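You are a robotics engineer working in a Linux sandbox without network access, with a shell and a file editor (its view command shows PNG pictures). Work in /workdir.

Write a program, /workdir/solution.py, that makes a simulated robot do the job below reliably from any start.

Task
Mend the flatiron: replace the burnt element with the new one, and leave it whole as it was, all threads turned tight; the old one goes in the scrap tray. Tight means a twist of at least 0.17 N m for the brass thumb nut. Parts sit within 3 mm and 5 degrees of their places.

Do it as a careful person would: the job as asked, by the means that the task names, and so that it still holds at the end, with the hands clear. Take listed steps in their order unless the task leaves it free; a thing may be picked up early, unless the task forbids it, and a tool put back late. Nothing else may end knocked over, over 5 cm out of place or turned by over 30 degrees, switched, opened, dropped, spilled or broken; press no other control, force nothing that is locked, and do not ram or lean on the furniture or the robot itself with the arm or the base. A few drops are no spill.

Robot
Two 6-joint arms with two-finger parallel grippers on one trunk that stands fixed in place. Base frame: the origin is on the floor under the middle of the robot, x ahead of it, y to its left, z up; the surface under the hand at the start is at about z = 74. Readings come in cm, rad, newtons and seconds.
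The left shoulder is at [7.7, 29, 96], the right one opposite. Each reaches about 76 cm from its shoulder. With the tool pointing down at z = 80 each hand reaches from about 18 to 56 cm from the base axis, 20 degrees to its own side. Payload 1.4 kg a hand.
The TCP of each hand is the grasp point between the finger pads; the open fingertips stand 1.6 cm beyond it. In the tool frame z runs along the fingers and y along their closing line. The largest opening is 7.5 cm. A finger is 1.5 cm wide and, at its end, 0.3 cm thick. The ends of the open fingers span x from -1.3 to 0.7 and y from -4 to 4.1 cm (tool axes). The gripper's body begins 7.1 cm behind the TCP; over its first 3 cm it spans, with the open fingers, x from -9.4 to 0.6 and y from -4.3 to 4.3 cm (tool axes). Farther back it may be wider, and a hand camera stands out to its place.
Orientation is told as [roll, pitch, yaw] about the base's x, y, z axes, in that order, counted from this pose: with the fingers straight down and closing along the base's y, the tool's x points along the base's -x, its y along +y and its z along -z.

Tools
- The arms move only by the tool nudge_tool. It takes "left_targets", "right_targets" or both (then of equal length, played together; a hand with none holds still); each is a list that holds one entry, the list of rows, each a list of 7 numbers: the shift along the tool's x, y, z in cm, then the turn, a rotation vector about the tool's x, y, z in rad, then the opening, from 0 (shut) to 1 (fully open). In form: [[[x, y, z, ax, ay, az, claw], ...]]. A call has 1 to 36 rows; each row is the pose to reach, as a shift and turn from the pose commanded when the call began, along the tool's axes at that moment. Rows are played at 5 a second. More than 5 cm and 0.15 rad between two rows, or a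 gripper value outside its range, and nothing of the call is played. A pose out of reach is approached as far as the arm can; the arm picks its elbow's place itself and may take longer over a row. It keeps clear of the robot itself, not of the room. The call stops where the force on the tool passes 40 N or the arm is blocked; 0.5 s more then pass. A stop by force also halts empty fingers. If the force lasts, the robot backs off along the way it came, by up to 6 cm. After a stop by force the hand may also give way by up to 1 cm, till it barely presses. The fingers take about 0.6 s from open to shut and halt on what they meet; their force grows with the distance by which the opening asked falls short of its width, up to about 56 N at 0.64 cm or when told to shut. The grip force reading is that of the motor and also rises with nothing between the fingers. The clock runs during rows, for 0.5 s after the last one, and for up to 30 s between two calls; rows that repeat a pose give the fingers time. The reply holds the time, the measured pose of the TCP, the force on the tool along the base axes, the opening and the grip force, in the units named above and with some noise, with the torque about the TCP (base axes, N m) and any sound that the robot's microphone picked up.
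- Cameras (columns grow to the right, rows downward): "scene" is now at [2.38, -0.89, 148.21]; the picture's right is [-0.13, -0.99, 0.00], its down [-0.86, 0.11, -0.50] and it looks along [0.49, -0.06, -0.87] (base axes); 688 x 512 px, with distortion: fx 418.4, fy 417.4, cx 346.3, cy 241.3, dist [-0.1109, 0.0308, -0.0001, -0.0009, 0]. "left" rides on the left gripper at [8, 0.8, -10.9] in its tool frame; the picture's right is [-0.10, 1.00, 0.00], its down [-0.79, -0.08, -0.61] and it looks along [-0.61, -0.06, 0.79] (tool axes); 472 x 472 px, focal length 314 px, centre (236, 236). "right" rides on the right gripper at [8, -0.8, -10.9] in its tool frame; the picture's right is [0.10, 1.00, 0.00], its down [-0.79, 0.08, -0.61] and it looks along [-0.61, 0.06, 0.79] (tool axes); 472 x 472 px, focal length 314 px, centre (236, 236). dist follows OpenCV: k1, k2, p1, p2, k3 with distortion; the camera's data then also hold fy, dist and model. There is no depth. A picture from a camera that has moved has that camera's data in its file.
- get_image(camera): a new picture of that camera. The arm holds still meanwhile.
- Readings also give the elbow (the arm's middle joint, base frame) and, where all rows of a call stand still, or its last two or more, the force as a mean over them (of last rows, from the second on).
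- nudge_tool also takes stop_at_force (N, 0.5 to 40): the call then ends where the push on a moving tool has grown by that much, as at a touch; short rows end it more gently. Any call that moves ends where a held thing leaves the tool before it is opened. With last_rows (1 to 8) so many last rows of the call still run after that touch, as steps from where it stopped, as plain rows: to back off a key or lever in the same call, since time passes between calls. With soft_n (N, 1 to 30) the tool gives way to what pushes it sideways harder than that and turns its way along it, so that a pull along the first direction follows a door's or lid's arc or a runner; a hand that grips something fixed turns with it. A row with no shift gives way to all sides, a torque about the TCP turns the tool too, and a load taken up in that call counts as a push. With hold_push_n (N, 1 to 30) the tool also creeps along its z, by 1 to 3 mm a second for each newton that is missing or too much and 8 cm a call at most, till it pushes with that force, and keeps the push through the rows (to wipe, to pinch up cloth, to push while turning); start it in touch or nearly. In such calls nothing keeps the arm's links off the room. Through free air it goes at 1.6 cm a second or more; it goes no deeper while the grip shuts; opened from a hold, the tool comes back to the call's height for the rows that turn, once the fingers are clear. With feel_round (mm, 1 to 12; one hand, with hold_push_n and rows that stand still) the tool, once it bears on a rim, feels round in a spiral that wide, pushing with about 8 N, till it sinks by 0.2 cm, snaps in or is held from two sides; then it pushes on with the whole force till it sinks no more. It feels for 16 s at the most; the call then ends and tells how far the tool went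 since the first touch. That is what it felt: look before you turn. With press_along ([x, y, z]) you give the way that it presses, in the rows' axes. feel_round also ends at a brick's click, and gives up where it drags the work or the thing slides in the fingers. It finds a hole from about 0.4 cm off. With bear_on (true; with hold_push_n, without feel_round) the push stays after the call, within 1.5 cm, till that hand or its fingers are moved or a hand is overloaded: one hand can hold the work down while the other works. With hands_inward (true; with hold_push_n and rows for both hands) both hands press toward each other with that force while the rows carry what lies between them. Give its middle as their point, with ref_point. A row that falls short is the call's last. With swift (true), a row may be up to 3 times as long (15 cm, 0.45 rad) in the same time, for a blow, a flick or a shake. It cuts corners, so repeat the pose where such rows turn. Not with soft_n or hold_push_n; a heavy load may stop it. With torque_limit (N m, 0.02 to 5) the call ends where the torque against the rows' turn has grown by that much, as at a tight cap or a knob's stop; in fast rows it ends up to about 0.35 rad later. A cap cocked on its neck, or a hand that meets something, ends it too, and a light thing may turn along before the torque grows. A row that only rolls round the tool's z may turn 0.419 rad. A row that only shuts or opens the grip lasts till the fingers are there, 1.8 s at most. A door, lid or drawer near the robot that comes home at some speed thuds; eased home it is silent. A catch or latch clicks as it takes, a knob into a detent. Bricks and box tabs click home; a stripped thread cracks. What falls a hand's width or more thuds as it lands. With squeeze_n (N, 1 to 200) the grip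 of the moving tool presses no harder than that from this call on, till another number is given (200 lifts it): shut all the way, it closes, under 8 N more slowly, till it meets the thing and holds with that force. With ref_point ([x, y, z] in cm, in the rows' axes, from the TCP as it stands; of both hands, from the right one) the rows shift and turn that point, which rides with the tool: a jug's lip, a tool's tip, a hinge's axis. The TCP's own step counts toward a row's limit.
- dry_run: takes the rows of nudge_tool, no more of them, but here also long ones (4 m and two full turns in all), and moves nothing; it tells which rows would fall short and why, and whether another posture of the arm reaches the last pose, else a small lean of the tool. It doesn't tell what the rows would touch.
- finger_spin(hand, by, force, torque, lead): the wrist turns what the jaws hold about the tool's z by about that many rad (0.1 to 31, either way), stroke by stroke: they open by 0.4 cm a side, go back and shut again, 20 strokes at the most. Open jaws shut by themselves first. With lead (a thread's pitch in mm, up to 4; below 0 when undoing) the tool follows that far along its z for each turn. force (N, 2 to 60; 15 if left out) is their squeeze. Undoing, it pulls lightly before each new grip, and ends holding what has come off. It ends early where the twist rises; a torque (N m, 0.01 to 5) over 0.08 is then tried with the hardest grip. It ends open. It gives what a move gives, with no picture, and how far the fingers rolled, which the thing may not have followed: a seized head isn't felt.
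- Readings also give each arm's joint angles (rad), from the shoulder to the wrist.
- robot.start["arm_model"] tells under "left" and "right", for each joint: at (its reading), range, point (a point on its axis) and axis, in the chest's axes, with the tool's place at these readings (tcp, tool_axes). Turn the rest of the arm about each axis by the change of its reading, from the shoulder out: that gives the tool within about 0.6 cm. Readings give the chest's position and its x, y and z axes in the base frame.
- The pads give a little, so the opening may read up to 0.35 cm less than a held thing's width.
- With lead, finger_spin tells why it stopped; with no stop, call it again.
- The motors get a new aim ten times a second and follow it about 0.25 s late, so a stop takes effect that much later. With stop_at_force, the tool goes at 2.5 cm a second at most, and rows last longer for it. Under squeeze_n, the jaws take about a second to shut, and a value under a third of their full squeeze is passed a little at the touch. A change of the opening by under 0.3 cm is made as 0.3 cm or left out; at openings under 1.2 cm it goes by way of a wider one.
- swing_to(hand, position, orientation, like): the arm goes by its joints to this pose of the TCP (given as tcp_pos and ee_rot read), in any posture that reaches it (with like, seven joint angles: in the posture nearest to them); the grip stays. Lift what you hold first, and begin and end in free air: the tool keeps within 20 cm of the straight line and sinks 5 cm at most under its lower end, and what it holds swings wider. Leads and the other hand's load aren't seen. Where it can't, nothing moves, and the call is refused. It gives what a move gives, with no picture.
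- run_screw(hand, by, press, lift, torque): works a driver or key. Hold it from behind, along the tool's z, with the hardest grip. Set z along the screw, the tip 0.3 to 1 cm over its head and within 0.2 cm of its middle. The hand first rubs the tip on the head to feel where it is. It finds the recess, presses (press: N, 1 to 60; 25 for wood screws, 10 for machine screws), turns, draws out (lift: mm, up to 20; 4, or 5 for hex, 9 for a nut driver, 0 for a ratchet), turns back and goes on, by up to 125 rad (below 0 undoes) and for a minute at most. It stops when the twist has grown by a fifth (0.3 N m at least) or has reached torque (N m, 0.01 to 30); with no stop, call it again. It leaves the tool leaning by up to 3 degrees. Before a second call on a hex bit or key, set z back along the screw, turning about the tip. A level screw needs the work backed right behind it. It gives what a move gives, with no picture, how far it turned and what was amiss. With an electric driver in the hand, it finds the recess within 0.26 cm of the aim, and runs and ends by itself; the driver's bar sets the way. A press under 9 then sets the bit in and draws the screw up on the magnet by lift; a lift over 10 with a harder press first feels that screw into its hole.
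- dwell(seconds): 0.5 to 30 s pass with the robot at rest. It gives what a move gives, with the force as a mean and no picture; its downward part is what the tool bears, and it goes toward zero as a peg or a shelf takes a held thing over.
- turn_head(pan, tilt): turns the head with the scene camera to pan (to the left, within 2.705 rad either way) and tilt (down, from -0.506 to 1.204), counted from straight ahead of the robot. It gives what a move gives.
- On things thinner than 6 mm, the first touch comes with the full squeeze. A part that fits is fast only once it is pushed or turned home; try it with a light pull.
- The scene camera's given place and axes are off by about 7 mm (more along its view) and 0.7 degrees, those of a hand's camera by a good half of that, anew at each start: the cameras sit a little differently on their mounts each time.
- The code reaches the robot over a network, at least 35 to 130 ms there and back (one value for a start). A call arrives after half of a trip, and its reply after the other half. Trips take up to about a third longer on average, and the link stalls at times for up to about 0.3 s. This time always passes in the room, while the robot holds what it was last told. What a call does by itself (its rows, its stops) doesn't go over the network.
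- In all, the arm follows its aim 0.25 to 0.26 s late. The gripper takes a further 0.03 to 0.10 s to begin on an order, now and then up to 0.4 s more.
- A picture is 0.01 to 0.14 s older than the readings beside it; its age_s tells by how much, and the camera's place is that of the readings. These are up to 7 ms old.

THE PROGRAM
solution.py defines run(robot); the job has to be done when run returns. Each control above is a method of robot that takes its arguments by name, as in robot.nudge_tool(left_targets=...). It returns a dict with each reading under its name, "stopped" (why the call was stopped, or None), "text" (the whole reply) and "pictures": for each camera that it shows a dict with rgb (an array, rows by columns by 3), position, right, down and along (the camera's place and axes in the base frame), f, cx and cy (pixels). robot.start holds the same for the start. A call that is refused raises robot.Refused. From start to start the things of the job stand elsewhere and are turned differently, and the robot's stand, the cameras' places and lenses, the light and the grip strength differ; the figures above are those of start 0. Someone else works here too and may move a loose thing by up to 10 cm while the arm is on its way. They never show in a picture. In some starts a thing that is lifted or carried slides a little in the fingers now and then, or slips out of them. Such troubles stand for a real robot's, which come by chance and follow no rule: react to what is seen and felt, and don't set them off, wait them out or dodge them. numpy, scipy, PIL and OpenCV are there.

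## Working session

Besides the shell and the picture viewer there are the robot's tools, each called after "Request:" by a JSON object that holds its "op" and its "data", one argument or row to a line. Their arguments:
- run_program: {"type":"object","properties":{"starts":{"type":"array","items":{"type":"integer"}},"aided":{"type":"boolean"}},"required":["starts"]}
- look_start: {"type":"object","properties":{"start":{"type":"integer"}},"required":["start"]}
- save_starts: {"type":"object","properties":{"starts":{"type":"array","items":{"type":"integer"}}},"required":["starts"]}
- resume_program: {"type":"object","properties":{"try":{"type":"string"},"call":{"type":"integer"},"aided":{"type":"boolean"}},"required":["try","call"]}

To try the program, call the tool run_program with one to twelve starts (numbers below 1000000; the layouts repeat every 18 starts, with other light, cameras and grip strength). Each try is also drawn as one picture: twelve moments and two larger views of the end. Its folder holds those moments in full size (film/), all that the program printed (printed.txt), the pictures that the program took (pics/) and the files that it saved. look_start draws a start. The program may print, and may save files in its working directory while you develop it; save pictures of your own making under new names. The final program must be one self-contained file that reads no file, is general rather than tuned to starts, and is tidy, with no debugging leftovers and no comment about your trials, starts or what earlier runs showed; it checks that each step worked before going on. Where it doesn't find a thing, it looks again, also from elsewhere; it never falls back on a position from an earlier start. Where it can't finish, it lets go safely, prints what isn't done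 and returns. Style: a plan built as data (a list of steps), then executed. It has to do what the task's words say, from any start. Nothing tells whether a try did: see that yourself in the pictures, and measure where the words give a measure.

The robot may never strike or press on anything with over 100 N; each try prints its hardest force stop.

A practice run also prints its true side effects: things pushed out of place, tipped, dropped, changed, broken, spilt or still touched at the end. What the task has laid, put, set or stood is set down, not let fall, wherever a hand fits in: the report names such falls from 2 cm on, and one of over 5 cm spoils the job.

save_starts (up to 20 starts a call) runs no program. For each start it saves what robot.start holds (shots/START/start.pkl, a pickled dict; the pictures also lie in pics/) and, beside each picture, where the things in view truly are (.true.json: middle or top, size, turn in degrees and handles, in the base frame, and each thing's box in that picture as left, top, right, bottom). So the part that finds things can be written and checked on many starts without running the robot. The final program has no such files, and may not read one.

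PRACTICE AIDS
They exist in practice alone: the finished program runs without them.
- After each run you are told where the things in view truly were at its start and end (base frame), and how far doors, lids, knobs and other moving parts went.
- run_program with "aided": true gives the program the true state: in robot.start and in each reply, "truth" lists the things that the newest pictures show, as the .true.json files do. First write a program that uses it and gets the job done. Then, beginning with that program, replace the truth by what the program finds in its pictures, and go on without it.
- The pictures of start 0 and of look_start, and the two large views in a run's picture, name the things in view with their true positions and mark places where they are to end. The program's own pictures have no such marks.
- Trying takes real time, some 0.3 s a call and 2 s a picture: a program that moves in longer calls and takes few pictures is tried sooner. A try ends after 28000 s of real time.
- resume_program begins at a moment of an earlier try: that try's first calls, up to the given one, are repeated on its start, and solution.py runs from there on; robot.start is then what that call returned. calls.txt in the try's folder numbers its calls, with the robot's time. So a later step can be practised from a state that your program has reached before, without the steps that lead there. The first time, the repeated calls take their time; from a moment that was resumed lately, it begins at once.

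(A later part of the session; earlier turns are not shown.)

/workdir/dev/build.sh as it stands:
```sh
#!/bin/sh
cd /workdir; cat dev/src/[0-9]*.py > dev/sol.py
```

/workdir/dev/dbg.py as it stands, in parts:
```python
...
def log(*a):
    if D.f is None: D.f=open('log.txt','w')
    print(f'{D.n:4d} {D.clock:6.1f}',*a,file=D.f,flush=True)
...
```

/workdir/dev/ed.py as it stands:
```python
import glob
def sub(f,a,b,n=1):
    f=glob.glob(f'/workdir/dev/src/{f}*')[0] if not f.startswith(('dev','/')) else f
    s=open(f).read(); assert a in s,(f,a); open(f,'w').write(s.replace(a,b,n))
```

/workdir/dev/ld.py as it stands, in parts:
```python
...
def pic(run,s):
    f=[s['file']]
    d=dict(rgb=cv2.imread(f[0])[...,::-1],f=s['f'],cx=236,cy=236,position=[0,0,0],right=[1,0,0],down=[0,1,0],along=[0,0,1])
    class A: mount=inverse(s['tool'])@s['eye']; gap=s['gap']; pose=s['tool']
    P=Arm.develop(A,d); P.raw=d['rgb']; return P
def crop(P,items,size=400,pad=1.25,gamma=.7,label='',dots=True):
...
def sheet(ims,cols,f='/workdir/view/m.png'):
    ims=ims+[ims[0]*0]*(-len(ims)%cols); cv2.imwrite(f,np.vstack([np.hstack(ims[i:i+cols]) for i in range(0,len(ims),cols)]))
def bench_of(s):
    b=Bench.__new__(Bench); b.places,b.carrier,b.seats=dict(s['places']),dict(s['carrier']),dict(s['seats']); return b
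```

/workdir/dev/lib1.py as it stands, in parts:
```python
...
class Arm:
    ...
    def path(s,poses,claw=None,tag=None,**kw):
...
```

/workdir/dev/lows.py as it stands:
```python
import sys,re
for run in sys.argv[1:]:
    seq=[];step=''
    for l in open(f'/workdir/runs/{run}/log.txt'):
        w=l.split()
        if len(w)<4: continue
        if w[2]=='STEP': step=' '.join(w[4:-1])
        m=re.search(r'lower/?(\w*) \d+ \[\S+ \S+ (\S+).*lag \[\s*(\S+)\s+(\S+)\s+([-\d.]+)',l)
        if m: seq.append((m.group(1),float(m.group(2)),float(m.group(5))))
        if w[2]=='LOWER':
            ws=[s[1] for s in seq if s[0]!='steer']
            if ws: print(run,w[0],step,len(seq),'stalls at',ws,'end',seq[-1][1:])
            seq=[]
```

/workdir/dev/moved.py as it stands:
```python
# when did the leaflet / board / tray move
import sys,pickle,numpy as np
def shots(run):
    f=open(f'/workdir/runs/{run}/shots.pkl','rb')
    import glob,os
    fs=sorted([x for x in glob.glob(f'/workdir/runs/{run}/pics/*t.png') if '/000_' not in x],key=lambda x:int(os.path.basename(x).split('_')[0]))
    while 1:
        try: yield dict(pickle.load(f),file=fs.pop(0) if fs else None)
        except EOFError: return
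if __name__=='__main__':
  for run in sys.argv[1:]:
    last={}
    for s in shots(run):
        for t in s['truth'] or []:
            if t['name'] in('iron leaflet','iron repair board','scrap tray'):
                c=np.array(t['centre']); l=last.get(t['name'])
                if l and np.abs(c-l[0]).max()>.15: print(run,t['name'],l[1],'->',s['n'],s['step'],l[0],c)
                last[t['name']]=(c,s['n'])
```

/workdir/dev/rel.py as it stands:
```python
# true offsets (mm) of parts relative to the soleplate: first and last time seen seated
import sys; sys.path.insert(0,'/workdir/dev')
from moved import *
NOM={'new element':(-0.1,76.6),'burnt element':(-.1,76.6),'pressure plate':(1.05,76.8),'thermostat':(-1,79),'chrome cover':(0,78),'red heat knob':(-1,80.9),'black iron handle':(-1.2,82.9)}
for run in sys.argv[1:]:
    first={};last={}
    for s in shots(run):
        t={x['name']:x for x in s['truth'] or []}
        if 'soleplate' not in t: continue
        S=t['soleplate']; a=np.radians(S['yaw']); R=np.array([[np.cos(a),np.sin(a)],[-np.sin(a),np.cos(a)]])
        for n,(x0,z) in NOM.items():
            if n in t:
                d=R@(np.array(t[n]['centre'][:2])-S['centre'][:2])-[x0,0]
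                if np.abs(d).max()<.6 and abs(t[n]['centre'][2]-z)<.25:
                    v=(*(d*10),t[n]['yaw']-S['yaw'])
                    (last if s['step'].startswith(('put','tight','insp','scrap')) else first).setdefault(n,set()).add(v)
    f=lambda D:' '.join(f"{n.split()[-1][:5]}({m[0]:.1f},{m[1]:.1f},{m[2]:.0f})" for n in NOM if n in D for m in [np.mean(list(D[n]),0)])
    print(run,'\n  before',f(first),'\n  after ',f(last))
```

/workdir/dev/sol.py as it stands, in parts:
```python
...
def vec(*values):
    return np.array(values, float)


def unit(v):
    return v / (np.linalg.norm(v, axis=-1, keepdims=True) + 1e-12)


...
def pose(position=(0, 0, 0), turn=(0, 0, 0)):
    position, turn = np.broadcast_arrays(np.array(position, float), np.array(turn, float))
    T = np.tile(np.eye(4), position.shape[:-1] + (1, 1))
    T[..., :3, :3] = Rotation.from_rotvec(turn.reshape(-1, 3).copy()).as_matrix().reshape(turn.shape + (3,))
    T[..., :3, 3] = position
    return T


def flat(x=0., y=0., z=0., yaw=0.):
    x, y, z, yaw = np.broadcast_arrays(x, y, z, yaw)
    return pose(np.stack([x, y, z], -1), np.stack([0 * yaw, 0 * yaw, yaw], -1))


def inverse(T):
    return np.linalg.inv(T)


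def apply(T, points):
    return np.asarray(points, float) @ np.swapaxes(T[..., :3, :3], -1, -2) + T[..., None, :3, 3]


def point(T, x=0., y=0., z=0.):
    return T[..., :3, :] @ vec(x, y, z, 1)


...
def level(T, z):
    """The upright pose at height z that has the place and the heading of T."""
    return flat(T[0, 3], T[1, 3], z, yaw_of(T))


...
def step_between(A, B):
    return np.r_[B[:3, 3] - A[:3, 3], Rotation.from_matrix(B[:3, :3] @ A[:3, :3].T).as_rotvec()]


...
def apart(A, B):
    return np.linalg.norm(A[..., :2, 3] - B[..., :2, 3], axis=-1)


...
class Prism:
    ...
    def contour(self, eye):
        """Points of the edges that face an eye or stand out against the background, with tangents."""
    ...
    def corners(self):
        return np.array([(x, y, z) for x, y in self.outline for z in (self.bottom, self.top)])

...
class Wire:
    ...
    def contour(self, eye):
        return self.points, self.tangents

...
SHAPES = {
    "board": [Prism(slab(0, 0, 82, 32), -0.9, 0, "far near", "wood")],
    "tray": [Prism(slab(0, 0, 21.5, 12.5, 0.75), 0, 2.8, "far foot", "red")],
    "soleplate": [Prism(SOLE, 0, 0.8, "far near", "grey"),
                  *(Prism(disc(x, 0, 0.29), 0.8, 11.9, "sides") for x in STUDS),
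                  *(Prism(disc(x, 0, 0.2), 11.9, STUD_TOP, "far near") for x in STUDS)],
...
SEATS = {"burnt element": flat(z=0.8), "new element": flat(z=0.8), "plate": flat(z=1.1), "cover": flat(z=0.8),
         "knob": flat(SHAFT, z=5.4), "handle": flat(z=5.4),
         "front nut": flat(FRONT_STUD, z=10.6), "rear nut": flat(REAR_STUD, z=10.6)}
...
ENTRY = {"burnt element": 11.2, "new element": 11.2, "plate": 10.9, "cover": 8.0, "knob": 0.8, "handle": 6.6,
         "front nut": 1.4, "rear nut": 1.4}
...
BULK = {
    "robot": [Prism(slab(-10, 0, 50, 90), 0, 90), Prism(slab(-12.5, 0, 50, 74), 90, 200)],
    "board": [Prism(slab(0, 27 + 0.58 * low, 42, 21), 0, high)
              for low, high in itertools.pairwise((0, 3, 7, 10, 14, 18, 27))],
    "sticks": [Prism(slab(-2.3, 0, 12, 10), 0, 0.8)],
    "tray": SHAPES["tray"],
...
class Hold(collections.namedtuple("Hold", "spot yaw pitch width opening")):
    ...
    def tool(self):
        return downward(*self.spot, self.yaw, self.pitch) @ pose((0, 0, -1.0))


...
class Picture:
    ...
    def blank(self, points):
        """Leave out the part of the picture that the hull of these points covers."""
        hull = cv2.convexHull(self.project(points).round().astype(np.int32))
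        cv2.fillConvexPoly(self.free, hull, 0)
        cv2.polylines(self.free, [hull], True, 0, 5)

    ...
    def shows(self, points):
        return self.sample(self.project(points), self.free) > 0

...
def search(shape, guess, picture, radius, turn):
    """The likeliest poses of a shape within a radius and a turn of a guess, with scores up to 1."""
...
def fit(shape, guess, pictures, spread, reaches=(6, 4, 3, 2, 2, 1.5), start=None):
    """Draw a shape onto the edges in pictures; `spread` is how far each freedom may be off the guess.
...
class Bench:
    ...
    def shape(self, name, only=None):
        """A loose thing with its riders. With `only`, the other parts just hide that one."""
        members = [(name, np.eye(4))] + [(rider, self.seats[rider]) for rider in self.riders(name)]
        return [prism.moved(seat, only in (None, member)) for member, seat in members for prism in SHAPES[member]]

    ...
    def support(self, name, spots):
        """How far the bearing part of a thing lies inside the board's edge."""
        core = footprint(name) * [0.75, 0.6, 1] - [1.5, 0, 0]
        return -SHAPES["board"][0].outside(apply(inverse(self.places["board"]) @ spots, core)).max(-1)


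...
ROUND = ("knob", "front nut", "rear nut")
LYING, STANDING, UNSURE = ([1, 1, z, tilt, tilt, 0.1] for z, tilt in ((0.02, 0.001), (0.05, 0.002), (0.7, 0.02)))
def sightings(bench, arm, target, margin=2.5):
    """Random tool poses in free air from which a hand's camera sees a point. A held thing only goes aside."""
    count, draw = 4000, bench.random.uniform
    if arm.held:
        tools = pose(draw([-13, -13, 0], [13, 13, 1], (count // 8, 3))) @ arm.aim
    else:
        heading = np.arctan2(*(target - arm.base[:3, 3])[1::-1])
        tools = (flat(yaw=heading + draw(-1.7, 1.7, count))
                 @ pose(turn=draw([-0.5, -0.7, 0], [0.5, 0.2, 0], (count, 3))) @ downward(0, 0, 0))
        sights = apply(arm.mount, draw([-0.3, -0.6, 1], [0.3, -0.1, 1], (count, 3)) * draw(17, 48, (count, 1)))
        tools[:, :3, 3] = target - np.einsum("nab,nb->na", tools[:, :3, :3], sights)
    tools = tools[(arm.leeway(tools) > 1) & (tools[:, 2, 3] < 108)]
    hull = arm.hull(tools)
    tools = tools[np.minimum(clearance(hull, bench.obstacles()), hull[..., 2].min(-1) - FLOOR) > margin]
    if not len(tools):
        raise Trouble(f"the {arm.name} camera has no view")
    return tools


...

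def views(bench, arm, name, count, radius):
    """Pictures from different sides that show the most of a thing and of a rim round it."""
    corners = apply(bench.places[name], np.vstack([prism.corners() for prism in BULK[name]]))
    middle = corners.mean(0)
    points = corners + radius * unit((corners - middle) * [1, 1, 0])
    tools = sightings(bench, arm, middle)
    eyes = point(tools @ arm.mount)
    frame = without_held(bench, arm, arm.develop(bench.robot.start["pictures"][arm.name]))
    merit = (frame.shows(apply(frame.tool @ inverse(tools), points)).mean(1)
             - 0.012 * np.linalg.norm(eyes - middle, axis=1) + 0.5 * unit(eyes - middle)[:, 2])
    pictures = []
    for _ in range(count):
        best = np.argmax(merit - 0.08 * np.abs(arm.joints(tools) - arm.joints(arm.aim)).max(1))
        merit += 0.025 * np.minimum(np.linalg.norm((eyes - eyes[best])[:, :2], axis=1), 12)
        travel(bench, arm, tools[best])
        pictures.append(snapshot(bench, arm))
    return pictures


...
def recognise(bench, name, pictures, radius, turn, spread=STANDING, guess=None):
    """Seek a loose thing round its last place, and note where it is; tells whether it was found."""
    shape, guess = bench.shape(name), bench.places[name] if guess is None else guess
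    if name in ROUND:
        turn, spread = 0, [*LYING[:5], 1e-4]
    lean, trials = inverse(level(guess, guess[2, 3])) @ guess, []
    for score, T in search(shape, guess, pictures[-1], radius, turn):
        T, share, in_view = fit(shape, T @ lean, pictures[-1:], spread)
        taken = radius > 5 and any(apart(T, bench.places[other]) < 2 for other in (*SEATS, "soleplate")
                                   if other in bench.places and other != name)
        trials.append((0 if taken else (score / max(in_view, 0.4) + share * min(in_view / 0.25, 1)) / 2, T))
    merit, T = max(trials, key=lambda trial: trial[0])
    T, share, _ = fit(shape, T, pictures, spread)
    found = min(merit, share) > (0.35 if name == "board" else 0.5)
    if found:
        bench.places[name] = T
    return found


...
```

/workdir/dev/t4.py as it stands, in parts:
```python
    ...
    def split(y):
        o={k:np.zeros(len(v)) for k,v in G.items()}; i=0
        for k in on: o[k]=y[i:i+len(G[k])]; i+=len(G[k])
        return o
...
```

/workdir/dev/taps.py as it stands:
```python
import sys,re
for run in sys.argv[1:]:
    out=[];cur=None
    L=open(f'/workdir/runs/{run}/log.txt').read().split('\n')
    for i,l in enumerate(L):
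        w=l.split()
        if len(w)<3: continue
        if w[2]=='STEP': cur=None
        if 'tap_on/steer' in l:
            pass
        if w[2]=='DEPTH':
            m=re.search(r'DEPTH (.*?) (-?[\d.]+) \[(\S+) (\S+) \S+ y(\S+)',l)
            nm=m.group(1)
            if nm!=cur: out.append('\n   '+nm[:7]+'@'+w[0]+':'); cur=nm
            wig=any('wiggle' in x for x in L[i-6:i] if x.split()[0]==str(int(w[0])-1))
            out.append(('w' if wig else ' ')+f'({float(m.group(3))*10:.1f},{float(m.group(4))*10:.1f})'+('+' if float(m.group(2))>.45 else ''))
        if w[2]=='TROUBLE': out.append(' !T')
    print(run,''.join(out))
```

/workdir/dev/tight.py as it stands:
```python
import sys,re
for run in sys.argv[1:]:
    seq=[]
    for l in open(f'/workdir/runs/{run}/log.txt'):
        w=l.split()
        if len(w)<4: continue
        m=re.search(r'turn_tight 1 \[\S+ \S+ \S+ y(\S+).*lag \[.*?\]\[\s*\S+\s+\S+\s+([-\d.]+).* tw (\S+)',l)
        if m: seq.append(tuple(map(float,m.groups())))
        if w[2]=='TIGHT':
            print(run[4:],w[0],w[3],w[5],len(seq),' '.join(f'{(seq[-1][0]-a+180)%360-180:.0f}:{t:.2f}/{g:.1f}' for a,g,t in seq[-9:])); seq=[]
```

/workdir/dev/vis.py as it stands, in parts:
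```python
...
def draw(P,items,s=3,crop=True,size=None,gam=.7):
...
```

View /workdir/view/m.png

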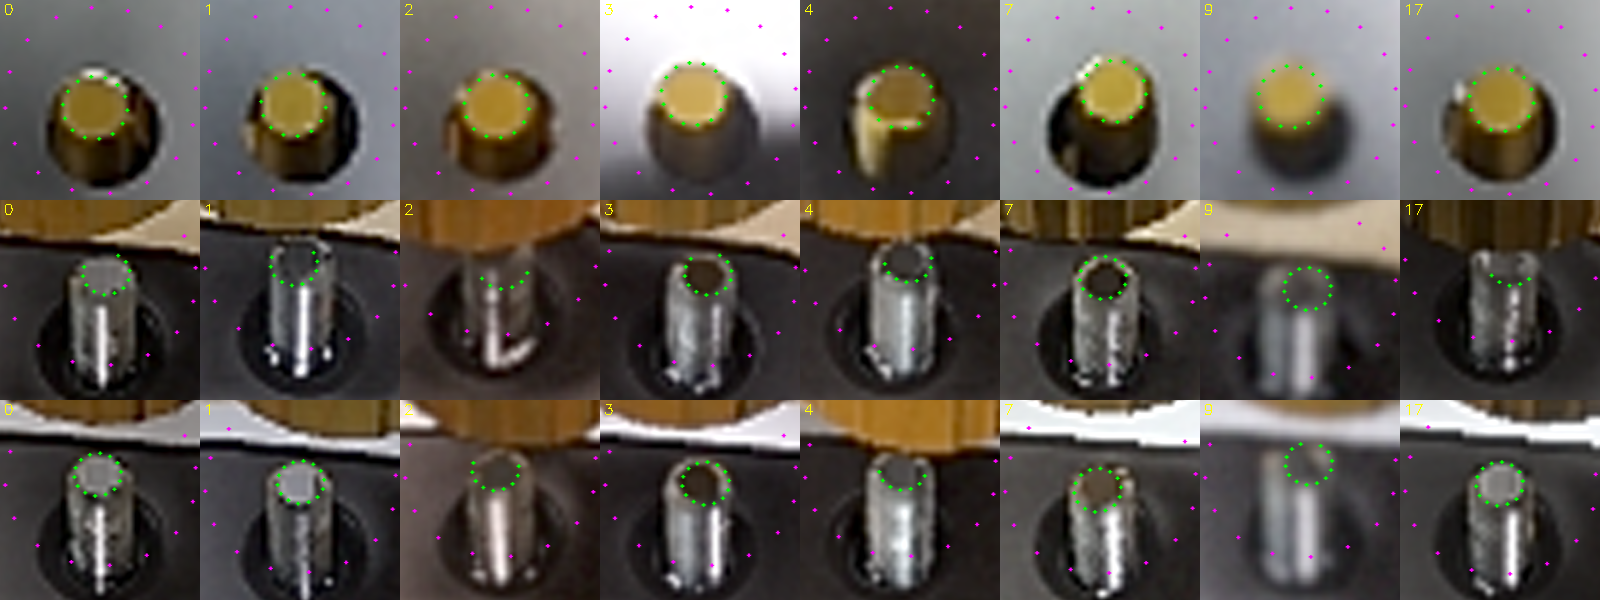

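```bash
cd /workdir; cat > dev/aimerr.py <<'E'
# true minus estimated offset (mm, iron axes) of held part from soleplate while hovering/tapping
import sys; sys.path.insert(0,'/workdir/dev')
from ld import *
TN={'new element':('new element',-.12),'plate':('pressure plate',1.05),'cover':('chrome cover',0),'knob':('red heat knob',-.92),'handle':('black iron handle',-1.185),'front nut':('brass thumb nut',3.78),'rear nut':('brass thumb nut',-5.62)}
tab=collections.defaultdict(list)
for run in sys.argv[1:]:
    S=list(shots(run)); sp=[(s['n'],t) for s in S for t in s['truth'] or [] if t['name']=='soleplate']
    for name,(tn,x0) in TN.items():
        E=[];G=None;first=None
        for s in S:
            if s['held']!=name or not s['step'].startswith(('put on','tight')): continue
            rel=inverse(s['places']['soleplate']@SEATS[name])@s['tool']@s['grasp']
            if np.linalg.norm(rel[:2,3])>.9: continue
            if G is None and rel[2,3]>ENTRY[name]+1.5: G=s
            if rel[2,3]>ENTRY[name]+1 or G is None: continue
            if first is None: first=s['places']['soleplate']
            if apart(first,s['places']['soleplate'])>1e-6: break
            t=[t for t in s['truth'] if t['name']==tn and t['centre'][2]>80]
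            if not t: continue
            t=max(t,key=lambda t:t['centre'][2]); so=min(sp,key=lambda e:abs(e[0]-s['n']))[1]
            tr=point(inverse(flat(*so['centre'][:2],0,np.radians(so['yaw']))),*t['centre'])[:2]-[x0,0]
            E.append(tr-rel[:2,3])
        if not E: continue
        e=np.mean(E[:8],0)*10; tab[name].append(e)
        if name in ROUND+('handle',):
            P=pic(run,G); b=bench_of(G)
            for pr in SHAPES[name]: P.blank(apply(P.tool@G['grasp'],pr.corners()))
            for lab,spread in(('glance',STANDING),('glanceU',UNSURE)):
                b.places['soleplate']=first; recognise(b,'soleplate',[P],1.5,.12,spread); en=SEATS[name]@flat(z=ENTRY[name])
                tab[name+' '+lab].append(e+10*point(inverse(first@en)@b.places['soleplate']@en)[:2])
for k,v in tab.items(): print(f'{k:18s} mean',np.mean(v,0).round(1),'sd',np.std(v,0).round(1),' '.join(f'({a:.1f},{b:.1f})' for a,b in v))
E
python dev/aimerr.py 019_start{0,1,2,3,4,7,9,17}
```

```text
new element        mean [-0.4  0.2] sd [0.5 0.7] (-0.6,0.8) (-1.1,-0.1) (-0.3,0.7) (0.1,0.1) (-0.8,0.2) (0.4,-1.4) (0.2,0.6) (-0.8,0.9)
plate              mean [0.7 0.3] sd [1.7 0.8] (-0.0,0.3) (-0.1,-0.1) (0.6,0.1) (-0.4,-1.4) (-0.5,1.3) (0.7,0.1) (5.1,1.2) (0.2,0.9)
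cover              mean [0.6 0.4] sd [1.1 1.1] (0.6,0.9) (0.8,1.9) (-1.5,0.5) (0.4,0.1) (0.0,0.4) (0.6,-0.5) (1.1,1.6) (2.7,-1.9)
knob               mean [-1.5  0.9] sd [0.9 0.5] (-0.4,1.7) (-1.0,1.5) (-2.5,0.3) (-0.9,0.2) (-2.3,1.3) (-0.4,0.9) (-2.5,0.4) (-1.7,0.7)
knob glance        mean [-0.8  0.5] sd [0.7 0.5] (-0.6,0.8) (0.1,0.3) (-1.9,0.4) (-0.9,0.2) (-1.7,1.4) (-0.3,0.7) (-1.3,-0.3) (0.0,0.6)
knob glanceU       mean [-0.8  0.5] sd [0.7 0.5] (-0.6,0.8) (0.1,0.3) (-1.9,0.4) (-0.9,0.2) (-1.6,1.4) (-0.3,0.7) (-1.1,-0.2) (0.0,0.6)
handle             mean [0.1 0. ] sd [0.6 0.6] (0.1,1.1) (-0.2,-0.1) (-0.5,-0.5) (0.4,-0.2) (-0.5,0.2) (-0.1,-0.6) (1.5,0.7) (-0.3,-0.5)
handle glance      mean [-0.3 -0.1] sd [0.8 0.7] (-0.2,1.2) (-0.5,-0.1) (-0.7,-0.1) (-0.0,-0.7) (-0.6,-0.3) (-0.9,-0.8) (1.7,0.8) (-0.9,-0.7)
handle glanceU     mean [-2.   0.2] sd [1.4 0.8] (-2.3,1.5) (-2.5,0.3) (-2.8,-0.6) (-2.6,-0.7) (-3.3,-0.1) (-2.0,-0.1) (1.5,1.6) (-1.9,0.0)
front nut          mean [-0.2  0.2] sd [0.7 0.9] (-0.1,-0.4) (-0.7,0.6) (-0.8,0.4) (1.1,2.1) (-1.2,-0.0) (0.2,-0.0) (0.6,-1.3) (-0.9,0.0)
front nut glance   mean [0.1 0.6] sd [0.9 1. ] (0.3,-0.1) (-0.2,0.7) (-0.6,0.9) (1.1,2.5) (-1.0,0.2) (0.4,1.1) (1.6,-1.3) (-0.8,0.8)
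front nut glanceU  mean [0.1 0.6] sd [0.9 1. ] (0.3,-0.1) (-0.2,0.7) (-0.7,0.9) (1.1,2.4) (-1.2,0.1) (0.4,1.0) (1.7,-1.3) (-0.8,0.7)
rear nut           mean [0.3 0.4] sd [0.7 0.9] (0.2,0.1) (1.3,1.1) (0.5,0.1) (1.2,0.7) (-0.6,-1.1) (-0.6,1.3) (1.0,-0.5) (-0.4,1.9)
rear nut glance    mean [-0.2  0.1] sd [0.6 0.7] (0.4,0.2) (0.4,1.1) (-0.5,0.1) (1.0,0.3) (-0.7,-1.3) (-0.9,0.5) (-0.5,-0.7) (-0.5,0.4)
rear nut glanceU   mean [-0.2  0.1] sd [0.6 0.7] (0.4,0.2) (0.4,1.2) (-0.5,0.1) (0.8,0.0) (-0.6,-1.3) (-1.0,0.5) (-0.5,-0.6) (-0.5,0.4)
```

```bash
cd /workdir; cat > /tmp/a.py <<'E'
import sys; sys.path.insert(0,'dev')
from ld import *
ims=[]
for st in (0,2,4):
    run=f'019_start{st}'; S=[s for s in shots(run) if s['step']=='put on the knob' and s['held']]
    s=S[5]; P=pic(run,s)
    ims.append(crop(P,[(SHAPES['knob'],P.tool@s['grasp'])],500,pad=1.3,label=st,gamma=.5))
sheet(ims,3)
E
python /tmp/a.py
```

```text
Traceback (most recent call last):
  File "/tmp/a.py", line 6, in <module>
    s=S[5]; P=pic(run,s)
      ~^^^
IndexError: list index out of range
```

View /workdir/view/m.png

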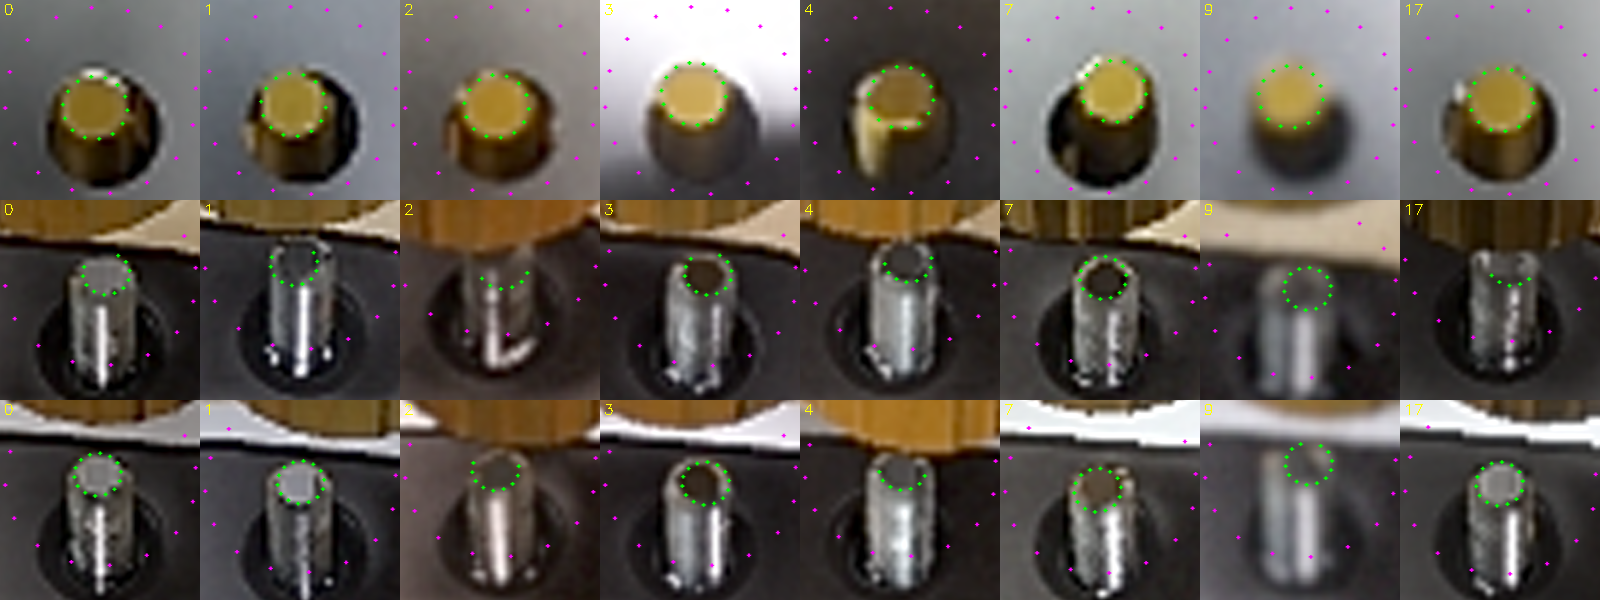

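```bash
cd /workdir; sed -i 's/S\[5\]/S[4]/; s/,500,pad/,400,pad/' /tmp/a.py; python /tmp/a.py
```

```text
(no output)
```

View /workdir/view/m.png

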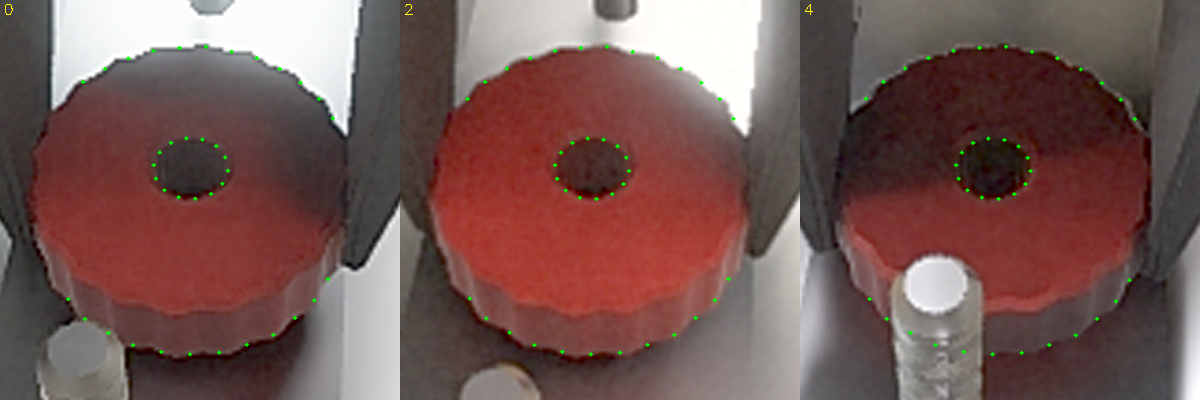

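```bash
cd /workdir; cat > /tmp/a.py <<'E'
import sys; sys.path.insert(0,'dev')
from ld import *
for st in (0,1,2,3,4,7,9,17):
    run=f'019_start{st}'; S=list(shots(run)); o=[]
    for nm in ('front nut','rear nut'):
        r=[]
        for s in S:
            if s['step']=='tighten the '+nm and nm in s['carrier']:
                p=point(s['places']['soleplate']@SEATS[nm]); t=min((t for t in s['truth'] if 'nut' in t['name']),key=lambda t:np.linalg.norm(p-t['centre']))
                r.append(((s['seats'][nm][2,3]-10.6)*10,t['yaw']))
        r=np.array(r); d=(-np.diff(r[:,1])+30)%360-30
        o.append(f'{nm} total {(6-r[0,0])/.93*.98+d.sum()/360:.2f} stroke {np.median(d)/194.8:.3f} last {d[-3:]}')
    print(st,*o)
E
python /tmp/a.py
```

```text
0 front nut total 6.02 stroke 0.991 last [192. 105.   6.] rear nut total 6.03 stroke 0.988 last [192. 130.   1.]
1 front nut total 6.02 stroke 0.991 last [193. 124.  12.] rear nut total 6.04 stroke 0.991 last [193. 159.   1.]
2 front nut total 6.01 stroke 0.991 last [193. 141.   1.] rear nut total 6.03 stroke 0.991 last [193. 161.   4.]
3 front nut total 6.02 stroke 0.988 last [192. 189.   2.] rear nut total 6.04 stroke 0.991 last [193. 194.  18.]
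4 front nut total 6.03 stroke 0.991 last [194. 192.  48.] rear nut total 6.04 stroke 0.991 last [193. 194.  50.]
7 front nut total 6.07 stroke 0.988 last [193. 185.   8.] rear nut total 6.01 stroke 0.988 last [191. 183.   3.]
9 front nut total 6.03 stroke 0.991 last [192. 124.   1.] rear nut total 6.03 stroke 0.991 last [194. 148.   0.]
17 front nut total 6.03 stroke 0.993 last [194. 164.   6.] rear nut total 6.02 stroke 0.988 last [192. 182.   0.]
```

```bash
cd /workdir; cat > /tmp/e.py <<'E'
import sys; sys.path.insert(0,'dev')
from ed import sub
sub('60','''    lean, trials = inverse(level(guess, guess[2, 3])) @ guess, []
    for score, T in search(shape, guess, pictures[-1], radius, turn):
        T, share, in_view = fit(shape, T @ lean, pictures[-1:], spread)
''','''    lean, trials = inverse(level(guess, guess[2, 3])) @ guess, []
    clearest = max(pictures, key=lambda picture: picture.shows(apply(guess, landmarks(shape))).mean())
    for score, T in search(shape, guess, clearest, radius, turn):
        T, share, in_view = fit(shape, T @ lean, [clearest], spread)
''')
sub('60','''def views(bench''','''def landmarks(shape):
    edges = contour(shape, vec(0, 0, 40))[0]
    return edges[::1 + len(edges) // 60]


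def views(bench''')
sub('60','''    corners = apply(bench.places[name], np.vstack([prism.corners() for prism in BULK[name]]))
    middle = corners.mean(0)
    points = corners + radius * unit((corners - middle) * [1, 1, 0])
''','''    edges = apply(bench.places[name], landmarks(bench.shape(name)))
    middle = edges.mean(0)
    points = edges + radius * unit((edges - middle) * [1, 1, 0])
''')
sub('60','''A held thing only goes aside."""''','''A held thing stays level."""''')
sub('60','''        tools = pose(draw([-13, -13, 0], [13, 13, 1], (count // 8, 3))) @ arm.aim
''','''        tools = flat(yaw=draw(-0.7, 0.7, count // 4)) @ arm.aim
        tools[:, :3, 3] = point(arm.aim) + draw([-14, -14, 0], [14, 14, 1.5], (len(tools), 3))
        tools = tools[bench.support(arm.held, tools @ arm.grasp) > -3]
''')
E
python /tmp/e.py; sh dev/build.sh; cat > /tmp/a.py <<'E'
import sys; sys.path.insert(0,'/workdir/dev')
from ld import *
TN={'new element':('new element',-.12),'plate':('pressure plate',1.05),'cover':('chrome cover',0)}
tab=collections.defaultdict(list)
def hp(run,s):
    P=pic(run,s)
    for pr in SHAPES[s['held']]: P.blank(apply(P.tool@s['grasp'],pr.corners()))
    return P
for st in (0,1,2,3,4,7,9,17,8,14):
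    run=f'019_start{st}'
    S=list(shots(run)); sp=[(s['n'],t) for s in S for t in s['truth'] or [] if t['name']=='soleplate']
    see=[int(l.split()[0]) for l in open(f'runs/{run}/log.txt') if 'SEE soleplate' in l]
    for i,s in enumerate(S):
        name=s['held']
        if name not in TN or s['n'] not in see: continue
        Ps=[hp(run,S[i-1]),hp(run,s)]; b=bench_of(s); T0=b.places['soleplate']
        tap=S[i+2] if i+2<len(S) else s; rel=inverse(T0@SEATS[name])@tap['tool']@tap['grasp']
        t=[t for t in tap['truth'] if t['name']==TN[name][0]]; so=min(sp,key=lambda e:abs(e[0]-s['n']))[1]
        vis=[P.shows(apply(T0,landmarks(b.shape('soleplate')))).mean() for P in Ps]
        if np.linalg.norm(rel[:2,3])>.9 or not t:
            print(st,s['n'],name,np.array(vis),recognise(b,'soleplate',Ps,4,.2,STANDING),step_between(T0,b.places['soleplate'])); continue
        tr=point(inverse(flat(*so['centre'][:2],0,np.radians(so['yaw']))),*t[0]['centre'])[:2]-[TN[name][1],0]
        for lab,ps,spread in(('prior',0,0),('2U',Ps,UNSURE),('2S',Ps,STANDING),('1U',[Ps[np.argmax(vis)]],UNSURE),('1S',[Ps[np.argmax(vis)]],STANDING)):
            b.places['soleplate']=T0
            if ps and not recognise(b,'soleplate',ps,4,.2,spread): print('fail',st,name,lab,vis)
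            tab[name+' '+lab].append(10*(tr-point(inverse(b.places['soleplate']@SEATS[name])@tap['tool']@tap['grasp'])[:2]))
for k,v in tab.items(): print(f'{k:18s} mean',np.mean(v,0).round(1),'sd',np.std(v,0).round(1),' '.join(f'({a:.1f},{b:.1f})' for a,b in v))
E
python /tmp/a.py
```

```text
2 397 new element [0.56 0.02] True [ 0.29  0.06 -0.02 -0.    0.    0.  ]
17 431 new element [0.55 0.02] True [ 0.15 -0.17 -0.03 -0.   -0.   -0.  ]
8 400 new element [0.71 0.  ] False [0. 0. 0. 0. 0. 0.]
8 435 new element [0.67 0.  ] False [0. 0. 0. 0. 0. 0.]
8 466 new element [0.71 0.09] False [0. 0. 0. 0. 0. 0.]
8 474 new element [0. 0.] False [0. 0. 0. 0. 0. 0.]
8 483 new element [0. 0.] False [0. 0. 0. 0. 0. 0.]
8 514 new element [0.65 0.  ] False [0. 0. 0. 0. 0. 0.]
8 545 new element [0.65 0.  ] False [0. 0. 0. 0. 0. 0.]
8 576 new element [0.64 0.  ] False [0. 0. 0. 0. 0. 0.]
14 408 new element [0.78 0.15] True [ 0.19 -0.22 -0.08  0.   -0.    0.  ]
14 416 new element [0. 0.] False [0. 0. 0. 0. 0. 0.]
14 425 new element [0.04 0.  ] False [0. 0. 0. 0. 0. 0.]
14 456 new element [0.82 0.09] True [ 0.17 -0.18  0.08  0.    0.   -0.  ]
14 487 new element [0.78 0.07] True [ 0.2  -0.17  0.05  0.    0.   -0.  ]
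14 518 new element [0.76 0.09] True [ 0.21 -0.2   0.08 -0.    0.   -0.  ]
14 549 new element [0.73 0.  ] True [ 0.18 -0.18  0.07  0.    0.   -0.  ]
14 580 new element [0.67 0.04] True [ 0.17 -0.15  0.02  0.    0.   -0.01]
new element prior  mean [-1.2 -0.9] sd [0.8 0.9] (-1.8,-1.1) (-2.4,-0.9) (0.0,-1.6) (-1.0,0.6) (-2.0,0.2) (-0.5,-1.8) (-0.6,-1.9) (-1.7,-0.9)
new element 2U     mean [-0.4  0.2] sd [0.5 0.7] (-0.6,0.8) (-1.1,-0.1) (-0.3,0.7) (0.1,0.1) (-0.8,0.2) (0.4,-1.4) (0.1,0.5) (-0.8,0.9)
new element 2S     mean [-0.4  0.3] sd [0.5 0.6] (-0.6,0.9) (-1.0,-0.0) (-0.3,0.6) (0.1,0.4) (-0.8,0.2) (0.3,-1.0) (0.1,0.3) (-0.7,0.9)
new element 1U     mean [-0.1  0.6] sd [0.7 0.4] (-0.5,1.2) (-0.7,0.5) (-0.3,0.5) (0.9,1.2) (-0.4,0.1) (1.2,0.1) (0.1,0.9) (-1.0,0.5)
new element 1S     mean [0.  0.6] sd [0.7 0.5] (-0.5,1.1) (-0.7,0.5) (-0.2,0.7) (0.9,1.4) (-0.1,-0.2) (1.3,0.2) (0.1,0.6) (-0.8,0.9)
plate prior        mean [0.9 0.8] sd [1.2 0.7] (-0.2,0.8) (0.5,1.6) (-0.6,0.5) (0.3,1.5) (1.4,0.2) (0.8,-0.2) (0.4,1.6) (1.7,1.2) (1.1,0.2) (4.2,1.4) (0.5,-0.2) (0.6,1.2)
plate 2U           mean [0.8 0.3] sd [1.8 0.7] (-0.7,0.4) (0.0,0.2) (-0.1,-0.1) (0.6,0.1) (-0.4,-0.9) (1.8,1.6) (-0.6,1.2) (0.9,-0.1) (5.4,0.8) (3.0,0.0) (-0.8,-0.7) (0.2,0.9)
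plate 2S           mean [ 0.5 -0.1] sd [1.3 0.9] (-1.2,-1.0) (0.3,0.5) (-0.2,-0.3) (0.3,0.1) (-0.4,-0.9) (1.7,1.4) (-1.0,0.7) (1.2,-1.4) (1.3,-1.0) (3.7,0.4) (-0.5,-0.7) (0.3,0.8)
plate 1U           mean [0.9 0.2] sd [1.8 0.7] (-0.9,0.0) (1.2,0.8) (-0.1,-0.2) (0.6,0.1) (-0.1,-0.9) (1.7,1.4) (-1.0,0.9) (0.9,-0.5) (5.2,0.6) (3.4,0.2) (-0.9,-0.7) (1.0,0.8)
plate 1S           mean [ 0.5 -0.1] sd [1.4 0.9] (-1.2,-1.0) (0.6,1.0) (-0.3,-0.3) (0.5,0.1) (-0.3,-0.9) (1.6,1.4) (-1.1,0.7) (1.0,-1.2) (1.3,-1.1) (4.1,0.4) (-0.8,-0.7) (0.8,0.8)
cover prior        mean [-0.6 -1.5] sd [0.8 1.1] (-1.3,-1.7) (-2.2,-0.6) (-1.1,-2.0) (0.1,-0.8) (-0.3,0.4) (-0.3,-3.5) (-0.6,-1.4) (0.4,-2.5)
cover 2U           mean [0.2 0.6] sd [0.7 1. ] (0.6,0.9) (0.4,2.3) (-1.5,0.5) (0.8,0.1) (0.1,0.4) (0.6,-1.2) (1.1,1.6) (-0.0,-0.1)
cover 2S           mean [0.3 0.7] sd [0.7 1. ] (0.5,0.7) (0.5,2.4) (-1.3,0.9) (0.7,0.4) (0.1,0.4) (0.5,-1.0) (1.1,1.6) (-0.1,0.0)
cover 1U           mean [0.6 0.3] sd [0.8 1.3] (1.3,1.6) (0.3,2.2) (-1.3,1.0) (1.5,-0.9) (1.0,-0.6) (0.7,-1.5) (0.9,1.3) (0.6,-0.6)
cover 1S           mean [0.6 0.3] sd [0.8 1.3] (0.9,1.1) (0.4,2.3) (-1.3,1.1) (1.3,-0.6) (1.1,-0.6) (0.8,-1.5) (1.1,1.5) (0.6,-0.6)
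```

```bash
cd /workdir; cat > /tmp/b.py <<'E'
import sys; sys.path.insert(0,'/workdir/dev')
from ld import *
def hp(run,s):
    P=pic(run,s)
    for pr in SHAPES[s['held']]: P.blank(apply(P.tool@s['grasp'],pr.corners()))
    return P
ims=[]
for run,ns in(('019_start8',(397,432,463)),('019_start9',(469,472,473,474))):
  for s in shots(run):
    if s['n'] in ns:
        P=hp(run,s); b=bench_of(s); T0=b.places['soleplate']; sh=b.shape('soleplate')
        for sc,T in search(sh,T0,P,4,.2)+[(0,T0)]:
            F,q,v=fit(sh,T,[P],STANDING); print(s['n'],round(sc,2),step_between(T0,T)[[0,1,5]],step_between(T0,F)[[0,1,5]],round(q,2),round(v,2))
        ims.append(crop(P,[(sh,F),(sh,T0)],500))
sheet(ims[::2]+ims[-1:],3)
E
python /tmp/b.py
```

```text
397 0.4 [-3.76  1.5   0.1 ] [-3.65  1.06  0.14] 0.17 0.8
397 0.37 [-3.76  0.75  0.17] [-3.72  0.87  0.2 ] 0.15 0.8
397 0.36 [-3.51  2.76  0.1 ] [-3.54  3.03  0.16] 0.18 0.82
397 0 [0. 0. 0.] [ 0.12 -0.19  0.  ] 0.96 0.66
432 0.37 [-3.76  1.5   0.1 ] [-3.51  1.17  0.12] 0.14 0.76
432 0.35 [-3.76  1.25  0.2 ] [-3.52  0.84  0.17] 0.18 0.76
432 0.34 [-3.76  3.26  0.1 ] [-3.45  2.93  0.13] 0.23 0.78
432 0 [0. 0. 0.] [ 0.12 -0.16  0.  ] 0.95 0.64
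463 0.37 [-3.76  1.76  0.13] [-3.52  1.55  0.16] 0.19 0.76
463 0.35 [-3.76  3.76  0.17] [-3.56  3.29  0.13] 0.16 0.77
463 0.35 [-3.51  1.76 -0.  ] [-3.47  1.66  0.06] 0.18 0.76
463 0 [0. 0. 0.] [ 0.05 -0.17 -0.  ] 0.93 0.68
473 0.35 [-0.25  0.5   0.03] [-0.13  0.03  0.  ] 0.92 0.29
473 0.32 [-1.   -0.75 -0.07] [-0.79 -0.71 -0.05] 0.36 0.37
473 0.32 [-0.5 -0.5  0.1] [-0.25 -0.51  0.05] 0.57 0.28
473 0 [0. 0. 0.] [-0.14  0.03  0.  ] 0.92 0.28
```

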